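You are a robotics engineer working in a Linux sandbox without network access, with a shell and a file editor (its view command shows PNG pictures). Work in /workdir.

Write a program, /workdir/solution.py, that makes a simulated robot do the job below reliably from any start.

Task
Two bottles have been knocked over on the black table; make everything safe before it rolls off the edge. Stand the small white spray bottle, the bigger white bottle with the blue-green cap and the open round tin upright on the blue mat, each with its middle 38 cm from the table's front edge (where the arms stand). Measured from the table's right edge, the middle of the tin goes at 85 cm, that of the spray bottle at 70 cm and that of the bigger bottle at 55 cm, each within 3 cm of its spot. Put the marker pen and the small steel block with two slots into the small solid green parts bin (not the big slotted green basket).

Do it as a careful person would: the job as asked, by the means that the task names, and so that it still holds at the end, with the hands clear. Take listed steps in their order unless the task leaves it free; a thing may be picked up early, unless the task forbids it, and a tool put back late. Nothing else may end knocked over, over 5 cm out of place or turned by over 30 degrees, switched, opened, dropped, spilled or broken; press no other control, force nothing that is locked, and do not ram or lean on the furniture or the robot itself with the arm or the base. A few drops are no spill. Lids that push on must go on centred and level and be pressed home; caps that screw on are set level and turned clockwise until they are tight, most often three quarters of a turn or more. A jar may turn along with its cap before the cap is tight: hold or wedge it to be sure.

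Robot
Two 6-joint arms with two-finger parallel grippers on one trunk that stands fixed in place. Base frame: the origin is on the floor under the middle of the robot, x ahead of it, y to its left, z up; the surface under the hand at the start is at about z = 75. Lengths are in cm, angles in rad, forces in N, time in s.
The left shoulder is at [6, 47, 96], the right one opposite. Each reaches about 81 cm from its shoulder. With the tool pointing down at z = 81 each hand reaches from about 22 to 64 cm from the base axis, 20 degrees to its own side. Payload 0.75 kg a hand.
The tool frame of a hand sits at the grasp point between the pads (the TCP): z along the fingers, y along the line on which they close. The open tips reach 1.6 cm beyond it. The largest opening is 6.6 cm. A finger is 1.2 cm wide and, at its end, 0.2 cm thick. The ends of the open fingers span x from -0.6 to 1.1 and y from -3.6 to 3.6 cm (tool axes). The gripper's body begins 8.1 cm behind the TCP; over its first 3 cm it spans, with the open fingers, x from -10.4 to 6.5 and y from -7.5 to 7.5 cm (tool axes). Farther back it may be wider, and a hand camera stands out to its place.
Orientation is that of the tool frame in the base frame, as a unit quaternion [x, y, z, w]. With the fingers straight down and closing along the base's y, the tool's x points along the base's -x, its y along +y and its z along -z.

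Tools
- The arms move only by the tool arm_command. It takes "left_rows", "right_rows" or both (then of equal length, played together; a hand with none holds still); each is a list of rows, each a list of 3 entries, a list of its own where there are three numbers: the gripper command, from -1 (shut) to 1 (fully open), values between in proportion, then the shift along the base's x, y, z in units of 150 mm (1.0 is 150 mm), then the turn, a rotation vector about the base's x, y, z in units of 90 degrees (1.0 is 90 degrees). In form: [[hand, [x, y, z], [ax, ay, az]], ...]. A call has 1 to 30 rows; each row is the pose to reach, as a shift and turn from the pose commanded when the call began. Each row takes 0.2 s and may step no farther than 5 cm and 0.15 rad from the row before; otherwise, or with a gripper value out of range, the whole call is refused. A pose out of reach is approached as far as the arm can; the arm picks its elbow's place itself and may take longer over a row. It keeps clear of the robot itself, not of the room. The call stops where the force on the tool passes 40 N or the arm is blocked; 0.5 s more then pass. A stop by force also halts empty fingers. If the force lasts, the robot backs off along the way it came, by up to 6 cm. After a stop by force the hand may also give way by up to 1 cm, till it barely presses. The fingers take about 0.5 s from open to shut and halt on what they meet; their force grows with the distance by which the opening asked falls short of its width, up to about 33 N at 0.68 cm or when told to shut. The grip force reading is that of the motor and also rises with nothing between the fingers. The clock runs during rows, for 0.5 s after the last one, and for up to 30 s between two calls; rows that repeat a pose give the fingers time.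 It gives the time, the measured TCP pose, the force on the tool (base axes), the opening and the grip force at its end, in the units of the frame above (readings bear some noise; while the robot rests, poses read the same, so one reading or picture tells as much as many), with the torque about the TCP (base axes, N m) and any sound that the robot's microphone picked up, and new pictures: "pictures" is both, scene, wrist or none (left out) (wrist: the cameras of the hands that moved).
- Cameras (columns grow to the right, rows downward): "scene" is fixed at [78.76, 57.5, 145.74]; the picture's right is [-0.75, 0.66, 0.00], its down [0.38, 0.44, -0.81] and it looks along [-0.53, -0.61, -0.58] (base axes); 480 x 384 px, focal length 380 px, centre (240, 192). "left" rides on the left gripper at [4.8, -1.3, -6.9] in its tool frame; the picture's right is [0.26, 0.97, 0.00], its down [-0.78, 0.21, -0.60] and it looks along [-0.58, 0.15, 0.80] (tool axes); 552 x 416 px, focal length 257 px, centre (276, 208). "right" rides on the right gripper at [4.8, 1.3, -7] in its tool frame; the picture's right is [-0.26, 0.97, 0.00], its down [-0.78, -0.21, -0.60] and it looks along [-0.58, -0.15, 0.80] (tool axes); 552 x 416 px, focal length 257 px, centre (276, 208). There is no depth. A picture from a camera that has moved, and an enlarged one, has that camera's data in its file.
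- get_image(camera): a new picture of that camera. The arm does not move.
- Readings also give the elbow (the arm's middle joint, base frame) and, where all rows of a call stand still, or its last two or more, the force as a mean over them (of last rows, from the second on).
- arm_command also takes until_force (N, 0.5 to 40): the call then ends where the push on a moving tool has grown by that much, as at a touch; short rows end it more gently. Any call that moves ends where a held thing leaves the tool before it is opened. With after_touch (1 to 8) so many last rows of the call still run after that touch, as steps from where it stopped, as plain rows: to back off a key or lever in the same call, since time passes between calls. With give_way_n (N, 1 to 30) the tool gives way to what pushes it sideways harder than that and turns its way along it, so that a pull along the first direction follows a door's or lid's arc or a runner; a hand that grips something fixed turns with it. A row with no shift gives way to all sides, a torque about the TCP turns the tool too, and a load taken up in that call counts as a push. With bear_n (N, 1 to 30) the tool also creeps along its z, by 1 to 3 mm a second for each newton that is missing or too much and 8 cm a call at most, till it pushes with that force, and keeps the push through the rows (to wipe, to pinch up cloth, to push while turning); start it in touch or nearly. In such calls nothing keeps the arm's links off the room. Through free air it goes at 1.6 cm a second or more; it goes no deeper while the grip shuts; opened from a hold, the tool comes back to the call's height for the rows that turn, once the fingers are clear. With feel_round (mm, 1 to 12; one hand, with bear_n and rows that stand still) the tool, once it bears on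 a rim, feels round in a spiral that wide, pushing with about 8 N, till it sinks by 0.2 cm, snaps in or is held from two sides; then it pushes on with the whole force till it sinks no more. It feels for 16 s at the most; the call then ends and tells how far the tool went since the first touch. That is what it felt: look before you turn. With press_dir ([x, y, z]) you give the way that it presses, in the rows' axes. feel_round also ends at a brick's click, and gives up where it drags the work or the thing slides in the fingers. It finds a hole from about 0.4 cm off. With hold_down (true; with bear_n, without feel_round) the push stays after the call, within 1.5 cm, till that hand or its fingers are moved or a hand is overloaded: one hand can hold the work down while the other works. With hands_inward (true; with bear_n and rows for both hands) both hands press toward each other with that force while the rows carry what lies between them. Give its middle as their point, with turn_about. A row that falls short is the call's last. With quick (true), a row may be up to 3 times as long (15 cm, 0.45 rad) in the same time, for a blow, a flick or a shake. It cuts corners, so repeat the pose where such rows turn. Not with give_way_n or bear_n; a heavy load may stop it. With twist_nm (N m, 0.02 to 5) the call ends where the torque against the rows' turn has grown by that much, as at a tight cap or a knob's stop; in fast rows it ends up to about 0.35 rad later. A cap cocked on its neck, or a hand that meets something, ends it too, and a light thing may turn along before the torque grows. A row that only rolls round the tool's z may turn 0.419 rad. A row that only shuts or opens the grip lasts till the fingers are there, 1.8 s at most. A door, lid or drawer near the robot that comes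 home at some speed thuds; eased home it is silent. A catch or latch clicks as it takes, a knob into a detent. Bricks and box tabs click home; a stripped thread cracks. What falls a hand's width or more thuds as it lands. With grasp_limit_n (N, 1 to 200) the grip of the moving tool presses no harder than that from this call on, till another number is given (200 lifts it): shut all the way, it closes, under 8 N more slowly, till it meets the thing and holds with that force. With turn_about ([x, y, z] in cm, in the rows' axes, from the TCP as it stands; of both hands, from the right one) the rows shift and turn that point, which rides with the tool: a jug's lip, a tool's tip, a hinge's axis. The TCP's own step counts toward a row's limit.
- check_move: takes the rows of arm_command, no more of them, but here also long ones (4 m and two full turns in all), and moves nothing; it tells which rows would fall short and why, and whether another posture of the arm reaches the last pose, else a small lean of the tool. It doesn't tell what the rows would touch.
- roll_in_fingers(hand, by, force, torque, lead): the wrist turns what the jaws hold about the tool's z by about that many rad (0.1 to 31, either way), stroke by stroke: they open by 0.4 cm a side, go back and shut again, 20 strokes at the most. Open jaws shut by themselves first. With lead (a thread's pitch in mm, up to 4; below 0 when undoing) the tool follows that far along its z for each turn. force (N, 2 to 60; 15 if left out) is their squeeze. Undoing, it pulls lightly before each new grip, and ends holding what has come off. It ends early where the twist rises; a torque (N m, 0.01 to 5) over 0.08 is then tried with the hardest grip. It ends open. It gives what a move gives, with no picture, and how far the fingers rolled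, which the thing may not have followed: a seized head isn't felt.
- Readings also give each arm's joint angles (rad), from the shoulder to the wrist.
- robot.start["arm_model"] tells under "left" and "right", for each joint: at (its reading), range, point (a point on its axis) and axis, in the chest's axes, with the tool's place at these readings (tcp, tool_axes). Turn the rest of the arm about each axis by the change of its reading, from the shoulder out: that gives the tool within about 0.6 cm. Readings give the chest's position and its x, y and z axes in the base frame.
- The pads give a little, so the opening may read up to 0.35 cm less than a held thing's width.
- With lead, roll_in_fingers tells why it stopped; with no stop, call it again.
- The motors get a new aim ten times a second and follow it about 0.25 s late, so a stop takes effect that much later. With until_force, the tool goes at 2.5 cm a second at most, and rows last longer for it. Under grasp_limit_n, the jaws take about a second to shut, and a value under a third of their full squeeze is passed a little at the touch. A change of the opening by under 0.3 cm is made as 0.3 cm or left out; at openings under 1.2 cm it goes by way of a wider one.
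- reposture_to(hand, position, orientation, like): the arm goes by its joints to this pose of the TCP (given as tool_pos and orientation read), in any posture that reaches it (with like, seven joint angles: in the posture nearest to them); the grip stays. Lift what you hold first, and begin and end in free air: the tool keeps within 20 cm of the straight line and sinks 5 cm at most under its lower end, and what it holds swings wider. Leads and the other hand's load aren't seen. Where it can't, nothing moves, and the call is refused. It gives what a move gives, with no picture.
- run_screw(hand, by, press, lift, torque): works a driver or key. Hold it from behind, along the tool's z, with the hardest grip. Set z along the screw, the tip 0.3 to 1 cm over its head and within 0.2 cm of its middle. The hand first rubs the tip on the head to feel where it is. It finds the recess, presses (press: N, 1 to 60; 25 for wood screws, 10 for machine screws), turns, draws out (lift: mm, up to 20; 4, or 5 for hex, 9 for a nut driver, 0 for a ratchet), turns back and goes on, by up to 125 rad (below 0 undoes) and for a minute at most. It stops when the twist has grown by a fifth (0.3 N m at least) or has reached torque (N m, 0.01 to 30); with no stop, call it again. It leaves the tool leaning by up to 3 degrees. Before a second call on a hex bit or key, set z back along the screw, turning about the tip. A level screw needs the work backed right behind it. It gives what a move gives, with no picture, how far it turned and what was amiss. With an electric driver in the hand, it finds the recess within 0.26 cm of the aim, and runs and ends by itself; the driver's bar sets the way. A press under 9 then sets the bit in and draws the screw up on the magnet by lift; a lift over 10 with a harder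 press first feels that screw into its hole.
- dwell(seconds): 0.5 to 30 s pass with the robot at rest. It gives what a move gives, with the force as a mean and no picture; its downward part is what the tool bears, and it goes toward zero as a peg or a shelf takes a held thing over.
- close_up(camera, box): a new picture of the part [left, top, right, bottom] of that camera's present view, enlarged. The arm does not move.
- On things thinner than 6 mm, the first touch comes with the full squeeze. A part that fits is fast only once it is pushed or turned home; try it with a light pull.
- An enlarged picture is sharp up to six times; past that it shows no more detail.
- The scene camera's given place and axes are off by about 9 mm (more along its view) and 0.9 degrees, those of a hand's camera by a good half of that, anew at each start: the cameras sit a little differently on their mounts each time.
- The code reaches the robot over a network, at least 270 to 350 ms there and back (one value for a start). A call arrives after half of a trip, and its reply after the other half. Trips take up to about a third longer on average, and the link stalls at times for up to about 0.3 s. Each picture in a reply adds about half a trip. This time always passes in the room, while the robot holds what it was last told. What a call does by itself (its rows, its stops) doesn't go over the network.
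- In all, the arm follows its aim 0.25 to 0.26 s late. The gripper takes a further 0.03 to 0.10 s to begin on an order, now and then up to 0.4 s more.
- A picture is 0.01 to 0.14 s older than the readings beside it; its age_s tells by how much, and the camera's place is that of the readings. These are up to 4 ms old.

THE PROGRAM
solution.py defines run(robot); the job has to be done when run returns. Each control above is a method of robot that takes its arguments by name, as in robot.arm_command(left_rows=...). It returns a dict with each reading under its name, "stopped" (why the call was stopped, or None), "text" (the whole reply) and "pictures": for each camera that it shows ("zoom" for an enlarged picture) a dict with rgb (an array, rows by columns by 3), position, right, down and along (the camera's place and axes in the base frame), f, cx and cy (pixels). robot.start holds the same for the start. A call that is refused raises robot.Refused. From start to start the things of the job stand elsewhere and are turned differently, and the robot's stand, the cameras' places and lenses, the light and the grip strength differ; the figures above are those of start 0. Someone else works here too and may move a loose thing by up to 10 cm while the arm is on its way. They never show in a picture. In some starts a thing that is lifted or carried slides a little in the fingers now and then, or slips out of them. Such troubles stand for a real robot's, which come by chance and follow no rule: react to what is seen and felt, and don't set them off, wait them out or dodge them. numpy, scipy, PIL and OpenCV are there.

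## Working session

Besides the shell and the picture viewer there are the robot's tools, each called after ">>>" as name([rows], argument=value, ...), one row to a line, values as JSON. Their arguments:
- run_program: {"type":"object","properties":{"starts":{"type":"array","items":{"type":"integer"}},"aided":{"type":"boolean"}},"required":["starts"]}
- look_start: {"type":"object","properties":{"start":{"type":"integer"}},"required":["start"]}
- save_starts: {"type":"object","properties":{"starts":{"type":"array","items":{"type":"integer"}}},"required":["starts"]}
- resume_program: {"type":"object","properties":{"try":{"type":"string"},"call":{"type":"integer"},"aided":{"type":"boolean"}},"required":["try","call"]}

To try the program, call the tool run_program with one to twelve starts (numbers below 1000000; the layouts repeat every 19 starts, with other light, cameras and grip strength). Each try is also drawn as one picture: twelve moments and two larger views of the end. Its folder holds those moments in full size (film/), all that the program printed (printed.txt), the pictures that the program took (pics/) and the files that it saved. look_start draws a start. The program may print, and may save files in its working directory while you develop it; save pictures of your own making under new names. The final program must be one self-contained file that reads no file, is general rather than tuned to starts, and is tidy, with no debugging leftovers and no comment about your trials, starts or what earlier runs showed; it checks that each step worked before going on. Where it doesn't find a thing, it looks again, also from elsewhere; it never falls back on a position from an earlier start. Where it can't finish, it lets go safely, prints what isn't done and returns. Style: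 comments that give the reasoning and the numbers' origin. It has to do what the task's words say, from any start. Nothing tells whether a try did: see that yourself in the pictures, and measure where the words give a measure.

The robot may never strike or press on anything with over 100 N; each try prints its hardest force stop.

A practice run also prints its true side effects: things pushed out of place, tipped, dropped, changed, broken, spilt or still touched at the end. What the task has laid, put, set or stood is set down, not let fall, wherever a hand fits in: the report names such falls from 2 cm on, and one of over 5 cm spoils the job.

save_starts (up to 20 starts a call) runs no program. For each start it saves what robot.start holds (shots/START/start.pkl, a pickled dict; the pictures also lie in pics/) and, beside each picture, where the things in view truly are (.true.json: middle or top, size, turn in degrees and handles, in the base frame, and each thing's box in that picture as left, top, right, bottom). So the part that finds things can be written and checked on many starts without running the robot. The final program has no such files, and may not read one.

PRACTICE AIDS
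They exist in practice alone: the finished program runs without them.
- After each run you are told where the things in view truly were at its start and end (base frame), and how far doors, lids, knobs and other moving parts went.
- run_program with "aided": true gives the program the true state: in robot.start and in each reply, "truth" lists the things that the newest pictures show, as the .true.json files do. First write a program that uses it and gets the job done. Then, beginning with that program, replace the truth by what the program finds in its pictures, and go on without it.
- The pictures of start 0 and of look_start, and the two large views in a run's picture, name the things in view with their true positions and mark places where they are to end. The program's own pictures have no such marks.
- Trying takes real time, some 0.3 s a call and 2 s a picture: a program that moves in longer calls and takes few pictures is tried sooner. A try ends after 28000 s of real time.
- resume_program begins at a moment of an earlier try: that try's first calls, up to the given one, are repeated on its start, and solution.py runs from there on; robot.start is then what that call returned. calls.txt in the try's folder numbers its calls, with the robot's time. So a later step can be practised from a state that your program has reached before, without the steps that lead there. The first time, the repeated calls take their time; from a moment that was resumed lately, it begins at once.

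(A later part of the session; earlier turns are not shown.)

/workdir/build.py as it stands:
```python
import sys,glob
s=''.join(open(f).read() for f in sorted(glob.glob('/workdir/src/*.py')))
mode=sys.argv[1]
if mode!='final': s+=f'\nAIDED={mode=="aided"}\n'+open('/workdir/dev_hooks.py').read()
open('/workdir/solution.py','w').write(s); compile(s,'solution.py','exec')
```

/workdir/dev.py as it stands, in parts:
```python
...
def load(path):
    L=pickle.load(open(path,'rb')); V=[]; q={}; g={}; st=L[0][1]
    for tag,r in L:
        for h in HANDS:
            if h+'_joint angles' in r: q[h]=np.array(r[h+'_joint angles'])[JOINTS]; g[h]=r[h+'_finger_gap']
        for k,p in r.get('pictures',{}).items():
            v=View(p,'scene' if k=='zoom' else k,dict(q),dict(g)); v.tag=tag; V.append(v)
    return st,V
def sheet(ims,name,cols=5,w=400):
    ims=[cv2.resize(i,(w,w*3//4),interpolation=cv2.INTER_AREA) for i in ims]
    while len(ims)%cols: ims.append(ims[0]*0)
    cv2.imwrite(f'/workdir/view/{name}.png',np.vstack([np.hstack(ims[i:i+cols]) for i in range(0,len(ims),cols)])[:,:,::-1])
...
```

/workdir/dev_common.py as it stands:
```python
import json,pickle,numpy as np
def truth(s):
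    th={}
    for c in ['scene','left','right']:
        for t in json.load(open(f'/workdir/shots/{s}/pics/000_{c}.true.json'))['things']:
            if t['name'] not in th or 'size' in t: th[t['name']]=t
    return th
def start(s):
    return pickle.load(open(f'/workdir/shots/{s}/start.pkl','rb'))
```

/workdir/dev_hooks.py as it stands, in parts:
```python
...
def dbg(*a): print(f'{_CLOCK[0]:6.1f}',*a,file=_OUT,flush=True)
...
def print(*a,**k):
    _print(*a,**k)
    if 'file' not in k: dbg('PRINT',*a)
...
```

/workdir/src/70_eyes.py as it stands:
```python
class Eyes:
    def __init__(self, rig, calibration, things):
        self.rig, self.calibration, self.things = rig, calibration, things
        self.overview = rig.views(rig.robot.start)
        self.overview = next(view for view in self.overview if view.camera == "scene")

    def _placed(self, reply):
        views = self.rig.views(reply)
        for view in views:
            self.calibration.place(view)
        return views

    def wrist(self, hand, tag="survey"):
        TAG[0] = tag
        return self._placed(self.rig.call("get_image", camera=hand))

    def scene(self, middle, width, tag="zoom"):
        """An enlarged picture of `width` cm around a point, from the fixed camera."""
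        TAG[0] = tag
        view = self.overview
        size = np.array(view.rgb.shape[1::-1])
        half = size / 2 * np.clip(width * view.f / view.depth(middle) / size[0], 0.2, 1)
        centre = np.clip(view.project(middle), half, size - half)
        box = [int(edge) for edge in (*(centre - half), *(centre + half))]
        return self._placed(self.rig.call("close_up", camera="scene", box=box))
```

>>> run_program(starts=[19,20,21,23,24,25,28,29,31,32,37], aided=true)

```text
start 19: the program ran to its end; ended at 334 s after 207 calls; force stops 0; side effects: none; picture: runs/010_start19/film.png
truly, at the start (base frame, cm): white spray bottle middle [45.6, -1.7, 77.1], turned -103.0 degrees; blue mat top [59.0, 0.0, 75.0], turned -90.0 degrees; refill bottle middle [39.0, -18.2, 82.9], turned -90.0 degrees; cream tin middle [33.2, 27.0, 78.3], turned 172.0 degrees; gauge block middle [24.7, -11.9, 76.0], turned 51.0 degrees; green spare bin middle [29.6, -30.5, 78.7], turned 61.0 degrees; marker pen middle [27.0, -1.7, 75.9], turned 91.0 degrees; refill cap middle [39.0, -18.2, 90.4], turned -90.0 degrees; spray head middle [46.5, -1.9, 77.1], turned -103.0 degrees; spray button middle [52.8, -3.3, 77.1], slid to -0.0 (shut 0.0, open 0.5)
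truly, at the end (base frame, cm): white spray bottle middle [57.0, 3.8, 80.4], turned -78.0 degrees; blue mat top [59.0, 0.0, 75.0], turned -90.0 degrees; refill bottle middle [56.4, -10.9, 82.9], turned -120.0 degrees; cream tin middle [56.9, 18.6, 78.3], turned -173.0 degrees; gauge block middle [31.9, -30.3, 77.7], turned 64.0 degrees; green spare bin middle [29.9, -30.6, 78.7], turned 61.0 degrees; marker pen middle [30.9, -31.2, 76.2], turned -29.0 degrees; parts scale tare button middle [46.4, -62.3, 76.9], slid to -0.0 (shut 0.0, open 0.2); counter key middle [47.9, -39.0, 80.8], slid to -0.0 (shut 0.0, open 0.6); reset knob middle [47.7, -41.9, 78.0], turned to -0.0 degrees (shut 0.0, open 360.0); parts scale middle [55.0, -56.8, 75.9], turned -90.0 degrees; tally counter middle [47.5, -39.0, 77.3], turned -90.0 degrees
truly, parts that move: spray button slides from 0 (shut) to 5 (open) mm: -0 at the start, -0 to -0 on the way, -0 at the end; parts scale tare button slides from 0 (shut) to 2 (open) mm: -0 at the start, -0 to -0 on the way, -0 at the end; counter key slides from 0 (shut) to 6 (open) mm: -0 at the start, -0 to -0 on the way, -0 at the end; reset knob turns from 0 (shut) to 360 (open) degrees: -0 at the start, -0 to -0 on the way, -0 at the end

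start 20: the program ran to its end; ended at 342 s after 204 calls; force stops 0; side effects: none; picture: runs/010_start20/film.png
truly, at the start (base frame, cm): white spray bottle middle [36.9, 10.3, 80.4], turned -91.0 degrees; blue mat top [59.0, 10.0, 75.0], turned -90.0 degrees; refill bottle middle [39.0, -8.2, 82.9], turned -90.0 degrees; cream tin middle [34.7, 29.8, 78.3], turned -25.0 degrees; gauge block middle [35.3, 3.0, 76.0], turned 117.0 degrees; green spare bin middle [26.2, -37.1, 78.7], turned 90.0 degrees; marker pen middle [41.1, 19.3, 75.8], turned -156.0 degrees; spray button middle [36.9, 10.3, 87.8], slid to -0.0 (shut 0.0, open 0.5); spray head middle [36.9, 10.3, 81.3], turned -91.0 degrees; refill cap middle [39.0, -8.2, 90.4], turned -90.0 degrees; parts scale tare button middle [46.4, -52.3, 76.9], slid to -0.0 (shut 0.0, open 0.2); counter key middle [47.9, -29.0, 80.8], slid to -0.0 (shut 0.0, open 0.6); reset knob middle [47.7, -31.9, 78.0], turned to -0.0 degrees (shut 0.0, open 360.0); parts scale middle [55.0, -46.8, 75.9], turned -90.0 degrees; tally counter middle [47.5, -29.0, 77.3], turned -90.0 degrees
truly, at the end (base frame, cm): white spray bottle middle [56.3, 14.2, 80.4], turned -60.0 degrees; blue mat top [59.0, 10.0, 75.0], turned -90.0 degrees; refill bottle middle [56.1, -1.1, 82.9], turned -90.0 degrees; cream tin middle [55.9, 29.2, 78.3], turned -7.0 degrees; gauge block middle [27.5, -37.3, 78.1], turned 90.0 degrees; green spare bin middle [26.2, -37.1, 78.8], turned 90.0 degrees; marker pen middle [26.7, -37.3, 76.2], turned 0.0 degrees
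truly, parts that move: spray button slides from 0 (shut) to 5 (open) mm: -0 at the start, -0 to -0 on the way, -0 at the end; parts scale tare button slides from 0 (shut) to 2 (open) mm: -0 at the start, -0 to -0 on the way, -0 at the end; counter key slides from 0 (shut) to 6 (open) mm: -0 at the start, -0 to -0 on the way, -0 at the end; reset knob turns from 0 (shut) to 360 (open) degrees: -0 at the start, -0 to -0 on the way, -0 at the end

start 21: the program ran to its end; ended at 355 s after 213 calls; force stops 0; side effects: none; picture: runs/010_start21/film.png
truly, at the start (base frame, cm): white spray bottle middle [32.0, 5.4, 80.4], turned -90.0 degrees; blue mat top [54.0, 5.0, 75.0], turned -90.0 degrees; refill bottle middle [34.0, -13.2, 82.9], turned -90.0 degrees; cream tin middle [26.9, 24.9, 78.3], turned 40.0 degrees; gauge block middle [37.3, -2.2, 76.0], turned -138.0 degrees; green spare bin middle [28.0, -38.1, 78.7], turned 0.0 degrees; marker pen middle [32.5, 9.8, 75.9], turned -17.0 degrees; refill cap middle [34.0, -13.2, 90.4], turned -90.0 degrees; spray button middle [32.0, 5.4, 87.8], slid to -0.0 (shut 0.0, open 0.5); spray head middle [32.0, 5.4, 81.3], turned -90.0 degrees; counter key middle [42.9, -34.0, 80.8], slid to -0.0 (shut 0.0, open 0.6); tally counter middle [42.5, -34.0, 77.3], turned -90.0 degrees
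truly, at the end (base frame, cm): white spray bottle middle [51.1, 8.9, 80.4], turned -59.0 degrees; blue mat top [54.0, 5.0, 75.0], turned -90.0 degrees; refill bottle middle [51.1, -6.5, 82.9], turned -75.0 degrees; cream tin middle [50.7, 23.7, 78.3], turned 50.0 degrees; gauge block middle [29.4, -39.5, 77.8], turned -1.0 degrees; green spare bin middle [28.0, -38.1, 78.7], turned 0.0 degrees; marker pen middle [28.1, -38.5, 76.3], turned -91.0 degrees; parts scale tare button middle [41.4, -57.3, 76.9], slid to -0.0 (shut 0.0, open 0.2); parts scale middle [50.0, -51.8, 75.9], turned -90.0 degrees; reset knob middle [42.7, -36.9, 78.0], turned to -0.0 degrees (shut 0.0, open 360.0); counter key middle [42.9, -34.0, 80.8], slid to -0.0 (shut 0.0, open 0.6)
truly, parts that move: spray button slides from 0 (shut) to 5 (open) mm: -0 at the start, -0 to -0 on the way, -0 at the end; counter key slides from 0 (shut) to 6 (open) mm: -0 at the start, -0 to -0 on the way, -0 at the end; parts scale tare button slides from 0 (shut) to 2 (open) mm: -0 at the start, -0 to -0 on the way, -0 at the end; reset knob turns from 0 (shut) to 360 (open) degrees: -0 at the start, -0 to -0 on the way, -0 at the end
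the fingers closed to 0.0 cm on the steel block

start 23: the program ran to its end; ended at 330 s after 206 calls; force stops 0; side effects: none; picture: runs/010_start23/film.png
truly, at the start (base frame, cm): white spray bottle middle [37.0, 5.4, 80.4], turned -90.0 degrees; blue mat top [59.0, 5.0, 75.0], turned -90.0 degrees; refill bottle middle [39.0, -13.2, 82.9], turned -90.0 degrees; cream tin middle [31.5, 30.3, 78.3], turned 58.0 degrees; gauge block middle [37.3, -3.3, 76.0], turned -91.0 degrees; green spare bin middle [31.8, -36.2, 78.7], turned 107.0 degrees; marker pen middle [39.1, 12.5, 75.9], turned -177.0 degrees; refill cap middle [39.0, -13.2, 90.4], turned -90.0 degrees; spray button middle [37.0, 5.4, 87.8], slid to -0.0 (shut 0.0, open 0.5); spray head middle [37.0, 5.4, 81.3], turned -90.0 degrees; counter key middle [47.9, -34.0, 80.8], slid to -0.0 (shut 0.0, open 0.6)
truly, at the end (base frame, cm): white spray bottle middle [56.4, 9.1, 80.4], turned -59.0 degrees; blue mat top [59.0, 5.0, 75.0], turned -90.0 degrees; refill bottle middle [56.2, -6.1, 82.9], turned -150.0 degrees; cream tin middle [56.2, 23.4, 78.3], turned 71.0 degrees; gauge block middle [32.3, -34.5, 77.8], turned -73.0 degrees; green spare bin middle [31.8, -36.1, 78.7], turned 107.0 degrees; marker pen middle [31.8, -36.1, 76.2], turned 17.0 degrees; parts scale tare button middle [46.4, -57.3, 76.9], slid to -0.0 (shut 0.0, open 0.2); parts scale middle [55.0, -51.8, 75.9], turned -90.0 degrees; reset knob middle [47.7, -36.9, 78.0], turned to -0.0 degrees (shut 0.0, open 360.0); counter key middle [47.9, -34.0, 80.8], slid to -0.0 (shut 0.0, open 0.6)
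truly, parts that move: spray button slides from 0 (shut) to 5 (open) mm: -0 at the start, -0 to -0 on the way, -0 at the end; counter key slides from 0 (shut) to 6 (open) mm: -0 at the start, -0 to -0 on the way, -0 at the end; parts scale tare button slides from 0 (shut) to 2 (open) mm: -0 at the start, -0 to -0 on the way, -0 at the end; reset knob turns from 0 (shut) to 360 (open) degrees: -0 at the start, -0 to -0 on the way, -0 at the end
the fingers closed to 0.0 cm on the marker pen

start 24: the program ran to its end; ended at 292 s after 167 calls; force stops 0; side effects: none; picture: runs/010_start24/film.png
truly, at the start (base frame, cm): white spray bottle middle [36.9, 5.4, 80.4], turned -91.0 degrees; blue mat top [59.0, 5.0, 75.0], turned -90.0 degrees; refill bottle middle [39.0, -13.2, 82.9], turned -90.0 degrees; cream tin middle [30.6, 34.3, 78.3], turned -124.0 degrees; gauge block middle [46.5, -14.9, 76.0], turned 119.0 degrees; green spare bin middle [30.1, -45.0, 78.7], turned -146.0 degrees; marker pen middle [43.3, -1.7, 75.8], turned 10.0 degrees; refill cap middle [39.0, -13.2, 90.4], turned -90.0 degrees; spray button middle [36.9, 5.4, 87.8], slid to -0.0 (shut 0.0, open 0.5); spray head middle [36.9, 5.4, 81.3], turned -91.0 degrees; counter key middle [47.9, -34.0, 80.8], slid to -0.0 (shut 0.0, open 0.6)
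truly, at the end (base frame, cm): white spray bottle middle [56.3, 9.2, 80.4], turned -60.0 degrees; blue mat top [59.0, 5.0, 75.0], turned -90.0 degrees; refill bottle middle [56.2, -6.1, 82.9], turned -150.0 degrees; cream tin middle [56.4, 24.3, 78.3], turned -117.0 degrees; gauge block middle [30.4, -45.4, 78.1], turned 33.0 degrees; green spare bin middle [30.1, -45.0, 78.8], turned -146.0 degrees; marker pen middle [29.9, -44.6, 76.2], turned -56.0 degrees; parts scale tare button middle [46.4, -57.3, 76.9], slid to -0.0 (shut 0.0, open 0.2); parts scale middle [55.0, -51.8, 75.9], turned -90.0 degrees; counter key middle [47.9, -34.0, 80.8], slid to -0.0 (shut 0.0, open 0.6); reset knob middle [47.7, -36.9, 78.0], turned to -0.0 degrees (shut 0.0, open 360.0)
truly, parts that move: spray button slides from 0 (shut) to 5 (open) mm: -0 at the start, -0 to -0 on the way, -0 at the end; counter key slides from 0 (shut) to 6 (open) mm: -0 at the start, -0 to -0 on the way, -0 at the end; parts scale tare button slides from 0 (shut) to 2 (open) mm: -0 at the start, -0 to -0 on the way, -0 at the end; reset knob turns from 0 (shut) to 360 (open) degrees: -0 at the start, -0 to -0 on the way, -0 at the end

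start 25: the program ran to its end; ended at 300 s after 186 calls; force stops 0; side effects: none; picture: runs/010_start25/film.png
truly, at the start (base frame, cm): white spray bottle middle [37.0, 5.4, 80.4], turned -90.0 degrees; blue mat top [59.0, 5.0, 75.0], turned -90.0 degrees; refill bottle middle [46.6, -23.9, 77.9], turned 45.0 degrees; cream tin middle [32.7, 14.8, 78.3], turned 151.0 degrees; gauge block middle [35.6, -9.4, 76.0], turned 133.0 degrees; green spare bin middle [27.2, -44.9, 78.7], turned 137.0 degrees; marker pen middle [36.4, 1.4, 75.9], turned -12.0 degrees; spray button middle [37.0, 5.4, 87.8], slid to -0.0 (shut 0.0, open 0.5); spray head middle [37.0, 5.4, 81.3], turned -90.0 degrees; counter key middle [47.9, -34.0, 80.8], slid to -0.0 (shut 0.0, open 0.6); parts scale tare button middle [46.4, -57.3, 76.9], slid to -0.0 (shut 0.0, open 0.2); tally counter middle [47.5, -34.0, 77.3], turned -90.0 degrees
truly, at the end (base frame, cm): white spray bottle middle [55.2, 9.1, 80.4], turned -61.0 degrees; blue mat top [59.0, 5.0, 75.0], turned -90.0 degrees; refill bottle middle [55.7, -5.2, 82.9], turned 15.0 degrees; cream tin middle [54.8, 24.7, 78.3], turned 171.0 degrees; gauge block middle [29.1, -44.4, 77.5], turned 138.0 degrees; green spare bin middle [27.2, -44.7, 78.7], turned 137.0 degrees; marker pen middle [26.8, -43.9, 76.3], turned -132.0 degrees; parts scale tare button middle [46.4, -57.3, 76.9], slid to -0.0 (shut 0.0, open 0.2); parts scale middle [55.0, -51.8, 75.9], turned -90.0 degrees; counter key middle [47.9, -34.0, 80.8], slid to -0.0 (shut 0.0, open 0.6)
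truly, parts that move: spray button slides from 0 (shut) to 5 (open) mm: -0 at the start, -0 to -0 on the way, -0 at the end; counter key slides from 0 (shut) to 6 (open) mm: -0 at the start, -0 to -0 on the way, -0 at the end; parts scale tare button slides from 0 (shut) to 2 (open) mm: -0 at the start, -0 to -0 on the way, -0 at the end; reset knob turns from 0 (shut) to 360 (open) degrees: -0 at the start, -0 to -0 on the way, -0 at the end

start 28: the program ran to its end; ended at 371 s after 229 calls; force stops 0; side effects: none; picture: runs/010_start28/film.png
truly, at the start (base frame, cm): white spray bottle middle [46.1, 5.0, 77.2], turned -90.0 degrees; blue mat top [59.0, 5.0, 75.0], turned -90.0 degrees; refill bottle middle [39.0, -13.2, 82.9], turned -90.0 degrees; cream tin middle [29.9, 25.3, 78.3], turned 167.0 degrees; gauge block middle [32.7, -7.4, 76.0], turned 32.0 degrees; green spare bin middle [29.9, -26.3, 78.7], turned 57.0 degrees; marker pen middle [38.0, 7.4, 76.0], turned -78.0 degrees; refill cap middle [39.0, -13.2, 90.4], turned -90.0 degrees; spray head middle [47.1, 5.0, 77.2], turned -90.0 degrees; spray button middle [53.5, 5.0, 77.2], slid to -0.0 (shut 0.0, open 0.5)
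truly, at the end (base frame, cm): white spray bottle middle [56.4, 9.1, 80.4], turned -59.0 degrees; blue mat top [59.0, 5.0, 75.0], turned -90.0 degrees; refill bottle middle [55.8, -6.0, 82.9], turned -149.0 degrees; cream tin middle [55.8, 24.1, 78.3], turned -176.0 degrees; gauge block middle [30.2, -24.9, 77.6], turned 58.0 degrees; green spare bin middle [29.9, -26.3, 78.7], turned 57.0 degrees; marker pen middle [30.1, -26.8, 76.4], turned -33.0 degrees; parts scale tare button middle [46.4, -57.3, 76.9], slid to -0.0 (shut 0.0, open 0.2); parts scale middle [55.0, -51.8, 75.9], turned -90.0 degrees; counter key middle [47.9, -34.0, 80.8], slid to -0.0 (shut 0.0, open 0.6)
truly, parts that move: spray button slides from 0 (shut) to 5 (open) mm: -0 at the start, -0 to -0 on the way, -0 at the end; counter key slides from 0 (shut) to 6 (open) mm: -0 at the start, -0 to -0 on the way, -0 at the end; parts scale tare button slides from 0 (shut) to 2 (open) mm: -0 at the start, -0 to -0 on the way, -0 at the end; reset knob turns from 0 (shut) to 360 (open) degrees: -0 at the start, -0 to -0 on the way, -0 at the end

start 29: the program ran to its end; ended at 298 s after 176 calls; force stops 0; side effects: none; picture: runs/010_start29/film.png
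truly, at the start (base frame, cm): white spray bottle middle [46.7, 9.7, 77.2], turned 96.0 degrees; blue mat top [64.0, 5.0, 75.0], turned -90.0 degrees; refill bottle middle [44.0, -13.2, 82.9], turned -90.0 degrees; cream tin middle [38.4, 30.6, 78.3], turned 151.0 degrees; gauge block middle [37.0, -3.4, 76.0], turned -174.0 degrees; green spare bin middle [30.7, -45.6, 78.7], turned -133.0 degrees; marker pen middle [39.6, 7.5, 75.8], turned -99.0 degrees; refill cap middle [44.0, -13.2, 90.4], turned -90.0 degrees; spray head middle [47.6, 9.8, 77.2], turned 96.0 degrees; spray button middle [54.1, 10.4, 77.2], slid to -0.0 (shut 0.0, open 0.5)
truly, at the end (base frame, cm): white spray bottle middle [60.4, 8.7, 80.4], turned 164.0 degrees; blue mat top [64.0, 5.0, 75.0], turned -90.0 degrees; refill bottle middle [60.6, -6.1, 82.9], turned -150.0 degrees; cream tin middle [60.7, 23.6, 78.3], turned 139.0 degrees; gauge block middle [30.4, -47.1, 77.4], turned 45.0 degrees; green spare bin middle [30.6, -45.6, 78.7], turned -133.0 degrees; marker pen middle [31.1, -44.5, 76.2], turned -36.0 degrees; parts scale tare button middle [51.4, -57.3, 76.9], slid to -0.0 (shut 0.0, open 0.2)
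truly, parts that move: spray button slides from 0 (shut) to 5 (open) mm: -0 at the start, -0 to -0 on the way, -0 at the end; parts scale tare button slides from 0 (shut) to 2 (open) mm: -0 at the start, -0 to -0 on the way, -0 at the end; counter key slides from 0 (shut) to 6 (open) mm: -0 at the start, -0 to -0 on the way, -0 at the end; reset knob turns from 0 (shut) to 360 (open) degrees: -0 at the start, -0 to -0 on the way, -0 at the end

start 31: the program ran to its end; ended at 356 s after 214 calls; force stops 0; side effects: none; picture: runs/010_start31/film.png
truly, at the start (base frame, cm): white spray bottle middle [42.0, 0.4, 80.4], turned -90.0 degrees; blue mat top [64.0, 0.0, 75.0], turned -90.0 degrees; refill bottle middle [44.0, -18.2, 82.9], turned -90.0 degrees; cream tin middle [37.5, 12.8, 78.3], turned 118.0 degrees; gauge block middle [50.8, -6.2, 76.0], turned -83.0 degrees; green spare bin middle [33.6, -29.9, 78.7], turned 178.0 degrees; marker pen middle [43.6, 5.0, 75.9], turned -175.0 degrees; refill cap middle [44.0, -18.2, 90.4], turned -90.0 degrees; spray button middle [42.0, 0.4, 87.8], slid to -0.0 (shut 0.0, open 0.5); spray head middle [42.0, 0.4, 81.3], turned -90.0 degrees; counter key middle [52.9, -39.0, 80.8], slid to -0.0 (shut 0.0, open 0.6)
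truly, at the end (base frame, cm): white spray bottle middle [60.9, 4.1, 80.4], turned -105.0 degrees; blue mat top [64.0, 0.0, 75.0], turned -90.0 degrees; refill bottle middle [61.6, -11.1, 82.9], turned -120.0 degrees; cream tin middle [61.2, 19.1, 78.3], turned 138.0 degrees; gauge block middle [34.9, -28.8, 77.6], turned -4.0 degrees; green spare bin middle [33.6, -29.9, 78.7], turned 178.0 degrees; marker pen middle [33.3, -29.6, 76.3], turned 89.0 degrees; parts scale tare button middle [51.4, -62.3, 76.9], slid to -0.0 (shut 0.0, open 0.2); counter key middle [52.9, -39.0, 80.8], slid to -0.0 (shut 0.0, open 0.6)
truly, parts that move: spray button slides from 0 (shut) to 5 (open) mm: -0 at the start, -0 to -0 on the way, -0 at the end; counter key slides from 0 (shut) to 6 (open) mm: -0 at the start, -0 to -0 on the way, -0 at the end; parts scale tare button slides from 0 (shut) to 2 (open) mm: -0 at the start, -0 to -0 on the way, -0 at the end; reset knob turns from 0 (shut) to 360 (open) degrees: -0 at the start, -0 to -0 on the way, -0 at the end

start 32: the program ran to its end; ended at 392 s after 251 calls; force stops 0; side effects: none; picture: runs/010_start32/film.png
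truly, at the start (base frame, cm): white spray bottle middle [42.0, 30.6, 80.4], turned -89.0 degrees; blue mat top [64.0, 30.0, 75.0], turned -90.0 degrees; refill bottle middle [44.1, 11.7, 82.9], turned -90.0 degrees; cream tin middle [39.3, 53.9, 78.3], turned -62.0 degrees; gauge block middle [30.3, 13.5, 76.0], turned -148.0 degrees; green spare bin middle [29.8, -21.1, 78.7], turned -164.0 degrees; marker pen middle [39.3, 13.9, 75.9], turned -116.0 degrees; spray button middle [42.0, 30.6, 87.8], slid to -0.0 (shut 0.0, open 0.5); spray head middle [42.0, 30.6, 81.3], turned -89.0 degrees; refill cap middle [44.1, 11.7, 90.4], turned -90.0 degrees
truly, at the end (base frame, cm): white spray bottle middle [61.9, 34.2, 80.4], turned -56.0 degrees; refill bottle middle [61.8, 18.6, 82.9], turned -56.0 degrees; cream tin middle [62.0, 48.7, 78.3], turned -83.0 degrees; gauge block middle [28.3, -20.5, 77.7], turned -165.0 degrees; green spare bin middle [29.9, -21.0, 78.7], turned -165.0 degrees; marker pen middle [29.9, -20.4, 76.4], turned -75.0 degrees
truly, parts that move: spray button slides from 0 (shut) to 5 (open) mm: -0 at the start, -0 to -0 on the way, -0 at the end; counter key slides from 0 (shut) to 6 (open) mm: -0 at the start, -0 to -0 on the way, -0 at the end; reset knob turns from 0 (shut) to 360 (open) degrees: -0 at the start, -0 to -0 on the way, -0 at the end; parts scale tare button slides from 0 (shut) to 2 (open) mm: -0 at the start, -0 to -0 on the way, -0 at the end
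the fingers closed to 0.0 cm on the marker pen
the left arm stopped: stopped in row 3 (left hand): the held thing left the tool; the commanded pose is now the measured one

start 37: the program ran to its end; ended at 340 s after 186 calls; force stops 0; side effects: none; picture: runs/010_start37/film.png
truly, at the start (base frame, cm): white spray bottle middle [30.8, 9.2, 77.2], turned 171.0 degrees; blue mat top [54.0, 0.0, 75.0], turned -90.0 degrees; refill bottle middle [34.0, -18.2, 82.9], turned -90.0 degrees; cream tin middle [24.7, 10.0, 78.3], turned 110.0 degrees; gauge block middle [31.6, -7.0, 76.0], turned 65.0 degrees; green spare bin middle [28.3, -26.3, 78.7], turned 72.0 degrees; marker pen middle [32.0, -1.0, 75.8], turned 0.0 degrees; refill cap middle [34.0, -18.2, 90.4], turned -90.0 degrees; spray head middle [30.9, 10.1, 77.2], turned 171.0 degrees; spray button middle [31.9, 16.5, 77.2], slid to -0.0 (shut 0.0, open 0.5); counter key middle [42.9, -39.0, 80.8], slid to -0.0 (shut 0.0, open 0.6)
truly, at the end (base frame, cm): white spray bottle middle [50.9, 4.7, 80.4], turned 101.0 degrees; blue mat top [54.0, 0.0, 75.0], turned -90.0 degrees; refill bottle middle [51.2, -10.2, 82.9], turned -123.0 degrees; cream tin middle [50.9, 20.2, 78.3], turned 154.0 degrees; gauge block middle [28.1, -27.4, 77.3], turned 68.0 degrees; green spare bin middle [28.3, -26.2, 78.7], turned 72.0 degrees; marker pen middle [29.6, -25.0, 76.2], turned -21.0 degrees; parts scale tare button middle [41.4, -62.3, 76.9], slid to -0.0 (shut 0.0, open 0.2); counter key middle [42.9, -39.0, 80.8], slid to -0.0 (shut 0.0, open 0.6); reset knob middle [42.7, -41.9, 78.0], turned to -0.0 degrees (shut 0.0, open 360.0); parts scale middle [50.0, -56.8, 75.9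], turned -90.0 degrees; tally counter middle [42.5, -39.0, 77.3], turned -90.0 degrees
truly, parts that move: spray button slides from 0 (shut) to 5 (open) mm: -0 at the start, -0 to -0 on the way, -0 at the end; counter key slides from 0 (shut) to 6 (open) mm: -0 at the start, -0 to -0 on the way, -0 at the end; parts scale tare button slides from 0 (shut) to 2 (open) mm: -0 at the start, -0 to -0 on the way, -0 at the end; reset knob turns from 0 (shut) to 360 (open) degrees: -0 at the start, -0 to -0 on the way, -0 at the end
the left hand is 2.3 cm off its way
```

```bash
cd /workdir
cat > t5.py <<'E'
import pickle,sys,glob,numpy as np
N=['white spray bottle','refill bottle','cream tin','marker pen','gauge block','green spare bin']
for d in sys.argv[1:]:
    L=pickle.load(open(d+'/log.pkl','rb')); last={}; print(d); clock=0
    for tag,r in L:
        clock=r.get('clock',clock)
        if not r.get('pictures'): continue
        for e in r.get('truth',[]):
            if e['name'] in N and 'size' in e:
                c=np.array(e['centre']); n=e['name']; cur=r.get('current') or ''
                mine=cur and cur.split()[-1] in n and (('spray' in n)==('spray' in cur))
                if n in last and np.linalg.norm(c-last[n][0])>.45 and not(mine and tag in('lifted','above','post')): print('  ',clock,tag,'cur',cur,'|',n,last[n][0],last[n][1:],'->',c,e['yaw'],e['tilt'])
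                last[n]=(c,e['yaw'],e['tilt'],clock)
E
python t5.py runs/010_start*; for s in 21 23 32 37; do echo == $s; grep -B5 -A1 -E "PRINT" runs/010_start$s/dbg.txt | sed 's/  */ /g' | cut -c1-75; done
```

```text
runs/010_start19
runs/010_start20
runs/010_start21
   290.7 near cur steel block | gauge block [37.3 -2.2 76. ] (-138.0, 0, 285.1) -> [39.3  7.2 76. ] -135.0 0
runs/010_start23
   211.7 near cur marker pen | marker pen [39.1 12.5 75.9] (-177.0, 0, 209.4) -> [43.  19.9 75.8] 172.0 54
runs/010_start24
runs/010_start25
runs/010_start28
runs/010_start29
   291.2 post cur steel block | marker pen [ 30.  -45.3  76.2] (-44.0, 54, 276.5) -> [ 31.1 -44.5  76.2] -36.0 54
runs/010_start31
runs/010_start32
   243.7 near cur marker pen | marker pen [31.7 -0.4 75.9] (-1.0, 0, 240.3) -> [31.  -6.6 75.9] -3.0 144
runs/010_start37
   122.8 near cur tin | cream tin [24.7 10.  78.3] (110.0, 0, 120.4) -> [22.5 15.3 78.3] 109.0 0
   335.3 post cur steel block | marker pen [ 29.2 -25.8  76.2] (-17.0, 54, 322.5) -> [ 29.6 -25.   76.2] -21.0 36
== 21
 290.7 r 1 miss [0.04 0.05 0.02] gap 6.16 F [13.4, 19.9, -5.2] lead [ 0 -54
 292.7 r 3 miss [-0.02 -0.16 -0.19] gap 6.16 F [3.5, 4.3, 5.9] lead [ 1 -9 
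 293.8 r 1 miss [-0.02 -0.16 -0.19] gap 6.16 F [-3.0, -3.2, -8.5] lead [ 2 
 294.9 r 1 miss [ 0.05 -0.06 -0.09] gap 6.16 F [4.7, 5.5, -7.9] lead [ 3 -5
 296.9 r 2 miss [0.14 0.11 0.19] gap 0.0 F [16.2, 22.1, -6.3] lead [ 2 -54 
 296.9 PRINT the fingers closed to 0.0 cm on the steel block
 298.4 r 2 miss [0.11 0.06 0.13] gap 1.5 F [11.6, 16.2, -7.0] lead [ 2 -54 
== 23
 208.0 l 9 miss [ 0.12 -0.04 0.08] gap 2.52 F [14.4, -12.8, -4.0] lead [ 1 
 209.4 l 2 miss [ 0.01 -0.06 0.02] gap 3.91 F [13.4, -12.9, -3.2] lead [ -1
 211.7 l 5 miss [-0.05 -0.04 0.07] gap 3.91 F [1.0, -1.2, 5.7] lead [-2 -4 
 213.6 l 3 miss [-0.04 -0.06 0.14] gap 3.91 F [2.3, -2.7, 5.8] lead [-2 -4 
 215.4 l 2 miss [-0.04 -0.06 0.04] gap 0.0 F [1.8, -2.1, 4.4] lead [-2 -5 -
 215.4 PRINT the fingers closed to 0.0 cm on the marker pen
 216.8 l 2 miss [-0.22 0.13 -0.25] gap 1.5 F [-5.1, 5.7, 4.0] lead [ -2 -11
== 32
 240.3 r 1 miss [-0. -0.12 -0.13] gap 3.89 F [-4.4, -7.9, 1.7] lead [ 0 -10
 242.7 r 5 miss [ 0.07 -0. 0.27] gap 3.89 F [1.6, 3.5, 5.1] lead [ 0 -4 -3 
 243.7 r 1 miss [ 0.05 -0.03 0.06] gap 3.89 F [1.3, 0.2, 5.5] lead [ 1 -3 -
 245.6 r 3 miss [ 0.05 -0.06 0.05] gap 3.89 F [1.7, 2.6, 4.7] lead [ 1 -3 -
 247.5 r 2 miss [ 0.09 -0.14 -0.05] gap 0.0 F [-0.8, -0.1, 3.6] lead [ 1 -4
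 247.5 PRINT the fingers closed to 0.0 cm on the marker pen
 249.4 r 2 miss [ 0.04 -0.23 -0.11] gap 1.49 F [1.5, 2.2, 0.3] lead [ 1 -4 
--
 298.5 l 1 miss [-0.06 -0.17 0.05] gap 6.17 F [1.2, -3.9, 4.7] lead [-3 -6 
 300.4 l 3 miss [-0.11 -0. 0.02] gap 6.17 F [1.3, -1.8, 5.1] lead [-3 -4 0 
 302.4 l 2 miss [-0.12 0.01 -0.14] gap 3.94 F [0.4, -0.1, 7.2] lead [-3 -8 
 304.6 STOPPED stopped in row 3 (left hand): the held thing left the tool; 
 304.6 l 3 miss [-0.22 0.11 -0.27] gap 0.0 F [-0.9, 1.6, -0.5] lead None +-
 304.6 PRINT the left arm stopped: stopped in row 3 (left hand): the held t
 307.1 l 2 miss [ 0.01 -0.01 0.04] gap 1.49 F [5.1, -8.3, -6.6] lead [ 0 -3
== 37
 88.2 MOVE tin [24.7 10. 78.3] upright left cost 0.4 t0 open 2.5 stop None
 118.9 l 25 miss [ 0.05 -0.05 -0.04] gap 6.61 F [0.7, -0.9, 6.6] lead [ 3 -
 120.4 l 2 miss [-0.04 -0.11 -0.14] gap 2.55 F [2.6, -2.3, 5.2] lead [ 1 -5
 122.8 l 5 miss [-0.06 -0.07 0.12] gap 2.55 F [1.1, -2.5, 5.8] lead [ 1 1 0
 124.9 l 3 miss [ 0.53 -1.19 1.92] gap 2.66 F [2.8, -3.7, 25.3] lead [ 1 40
 124.9 PRINT the left hand is 2.3 cm off its way
 126.5 l 2 miss [ 0.51 -1.16 1.63] gap 4.23 F [0.5, -1.8, 20.7] lead [ 1 33
```

```bash
cd /workdir && cat > src/45_colour.py <<'E'
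# ------------------------------------------------------------------------------------ colours
def ramp(value, zero, one):
    return np.clip((value - zero) / (one - zero), 0, 1)


def colour_maps(rgb):
    """For each colour an image of two layers: a tone that steps down at its edges, and its likeness.

    All is reckoned in logarithms, where light and exposure only add a constant.
    """
    logs = np.log(cv2.GaussianBlur(rgb.astype(np.float32), (0, 0), 0.7) + 12)
    # Table, plate and fingers are dark and grey and fill much of any picture: they give the cast.
    few = logs[::4, ::4].reshape(-1, 3)
    few = few[(few.max(1) < np.quantile(few.max(1), 0.4)) & (np.ptp(few, axis=1) < 0.4)]
    cast = np.median(few - few.mean(1, keepdims=True), axis=0) if len(few) else 0
    # Where the sensor is saturated, it shows no cast.
    red, green, blue = np.moveaxis(logs - cast * ramp(logs.min(2, keepdims=True), 5.55, 5.3), 2, 0)
    least, most = np.minimum(np.minimum(red, green), blue), np.maximum(np.maximum(red, green), blue)
    greenness, tealness = green - np.maximum(red, blue), np.minimum(green, blue) - red
    yellowness = np.minimum(red, green) - blue
    maps = {
        "white": (least - 1.5 * (most - least), ramp(least, 4.2, 4.7) * ramp(most - least, 0.36, 0.2)),
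        "black": (-most, ramp(most, 5.1, 4.7)),
        "teal": (2 * tealness, ramp(tealness, 0.1, 0.3) * ramp(green - blue, 0.25, 0.1)),
        "green": (3 * greenness, ramp(greenness, 0.06, 0.2)),
        "cream": (2 * yellowness + most / 2, ramp(yellowness, 0.06, 0.16) * ramp(red - green, 0.3, 0.18)
                  * ramp(green - red, 0.25, 0.12)),
    }
    return {colour: np.dstack(layers).astype(np.float32) for colour, layers in maps.items()}


E
cat > t6.py <<'E'
from dev import *
rows=[]
for run,pick in (('007_start5',[4,0,20]),('010_start25',[3,24,33]),('010_start32',[12,28,36]),('010_start20',[2,26,41])):
    st,V=load(f'runs/{run}/log.pkl')
    for i in pick:
        v=V[i]; M=colour_maps(v.rgb); L=lambda c:M[c][...,1]
        im=np.clip(L('white')[...,None]*[255,255,255]+L('green')[...,None]*[0,200,0]+L('teal')[...,None]*[0,60,255]+L('cream')[...,None]*[255,60,0],0,255).astype(np.uint8)
        rows+=[v.rgb,im]
sheet(rows,'s',6,300)
E
python t6.py
```

```text
(no output)
```

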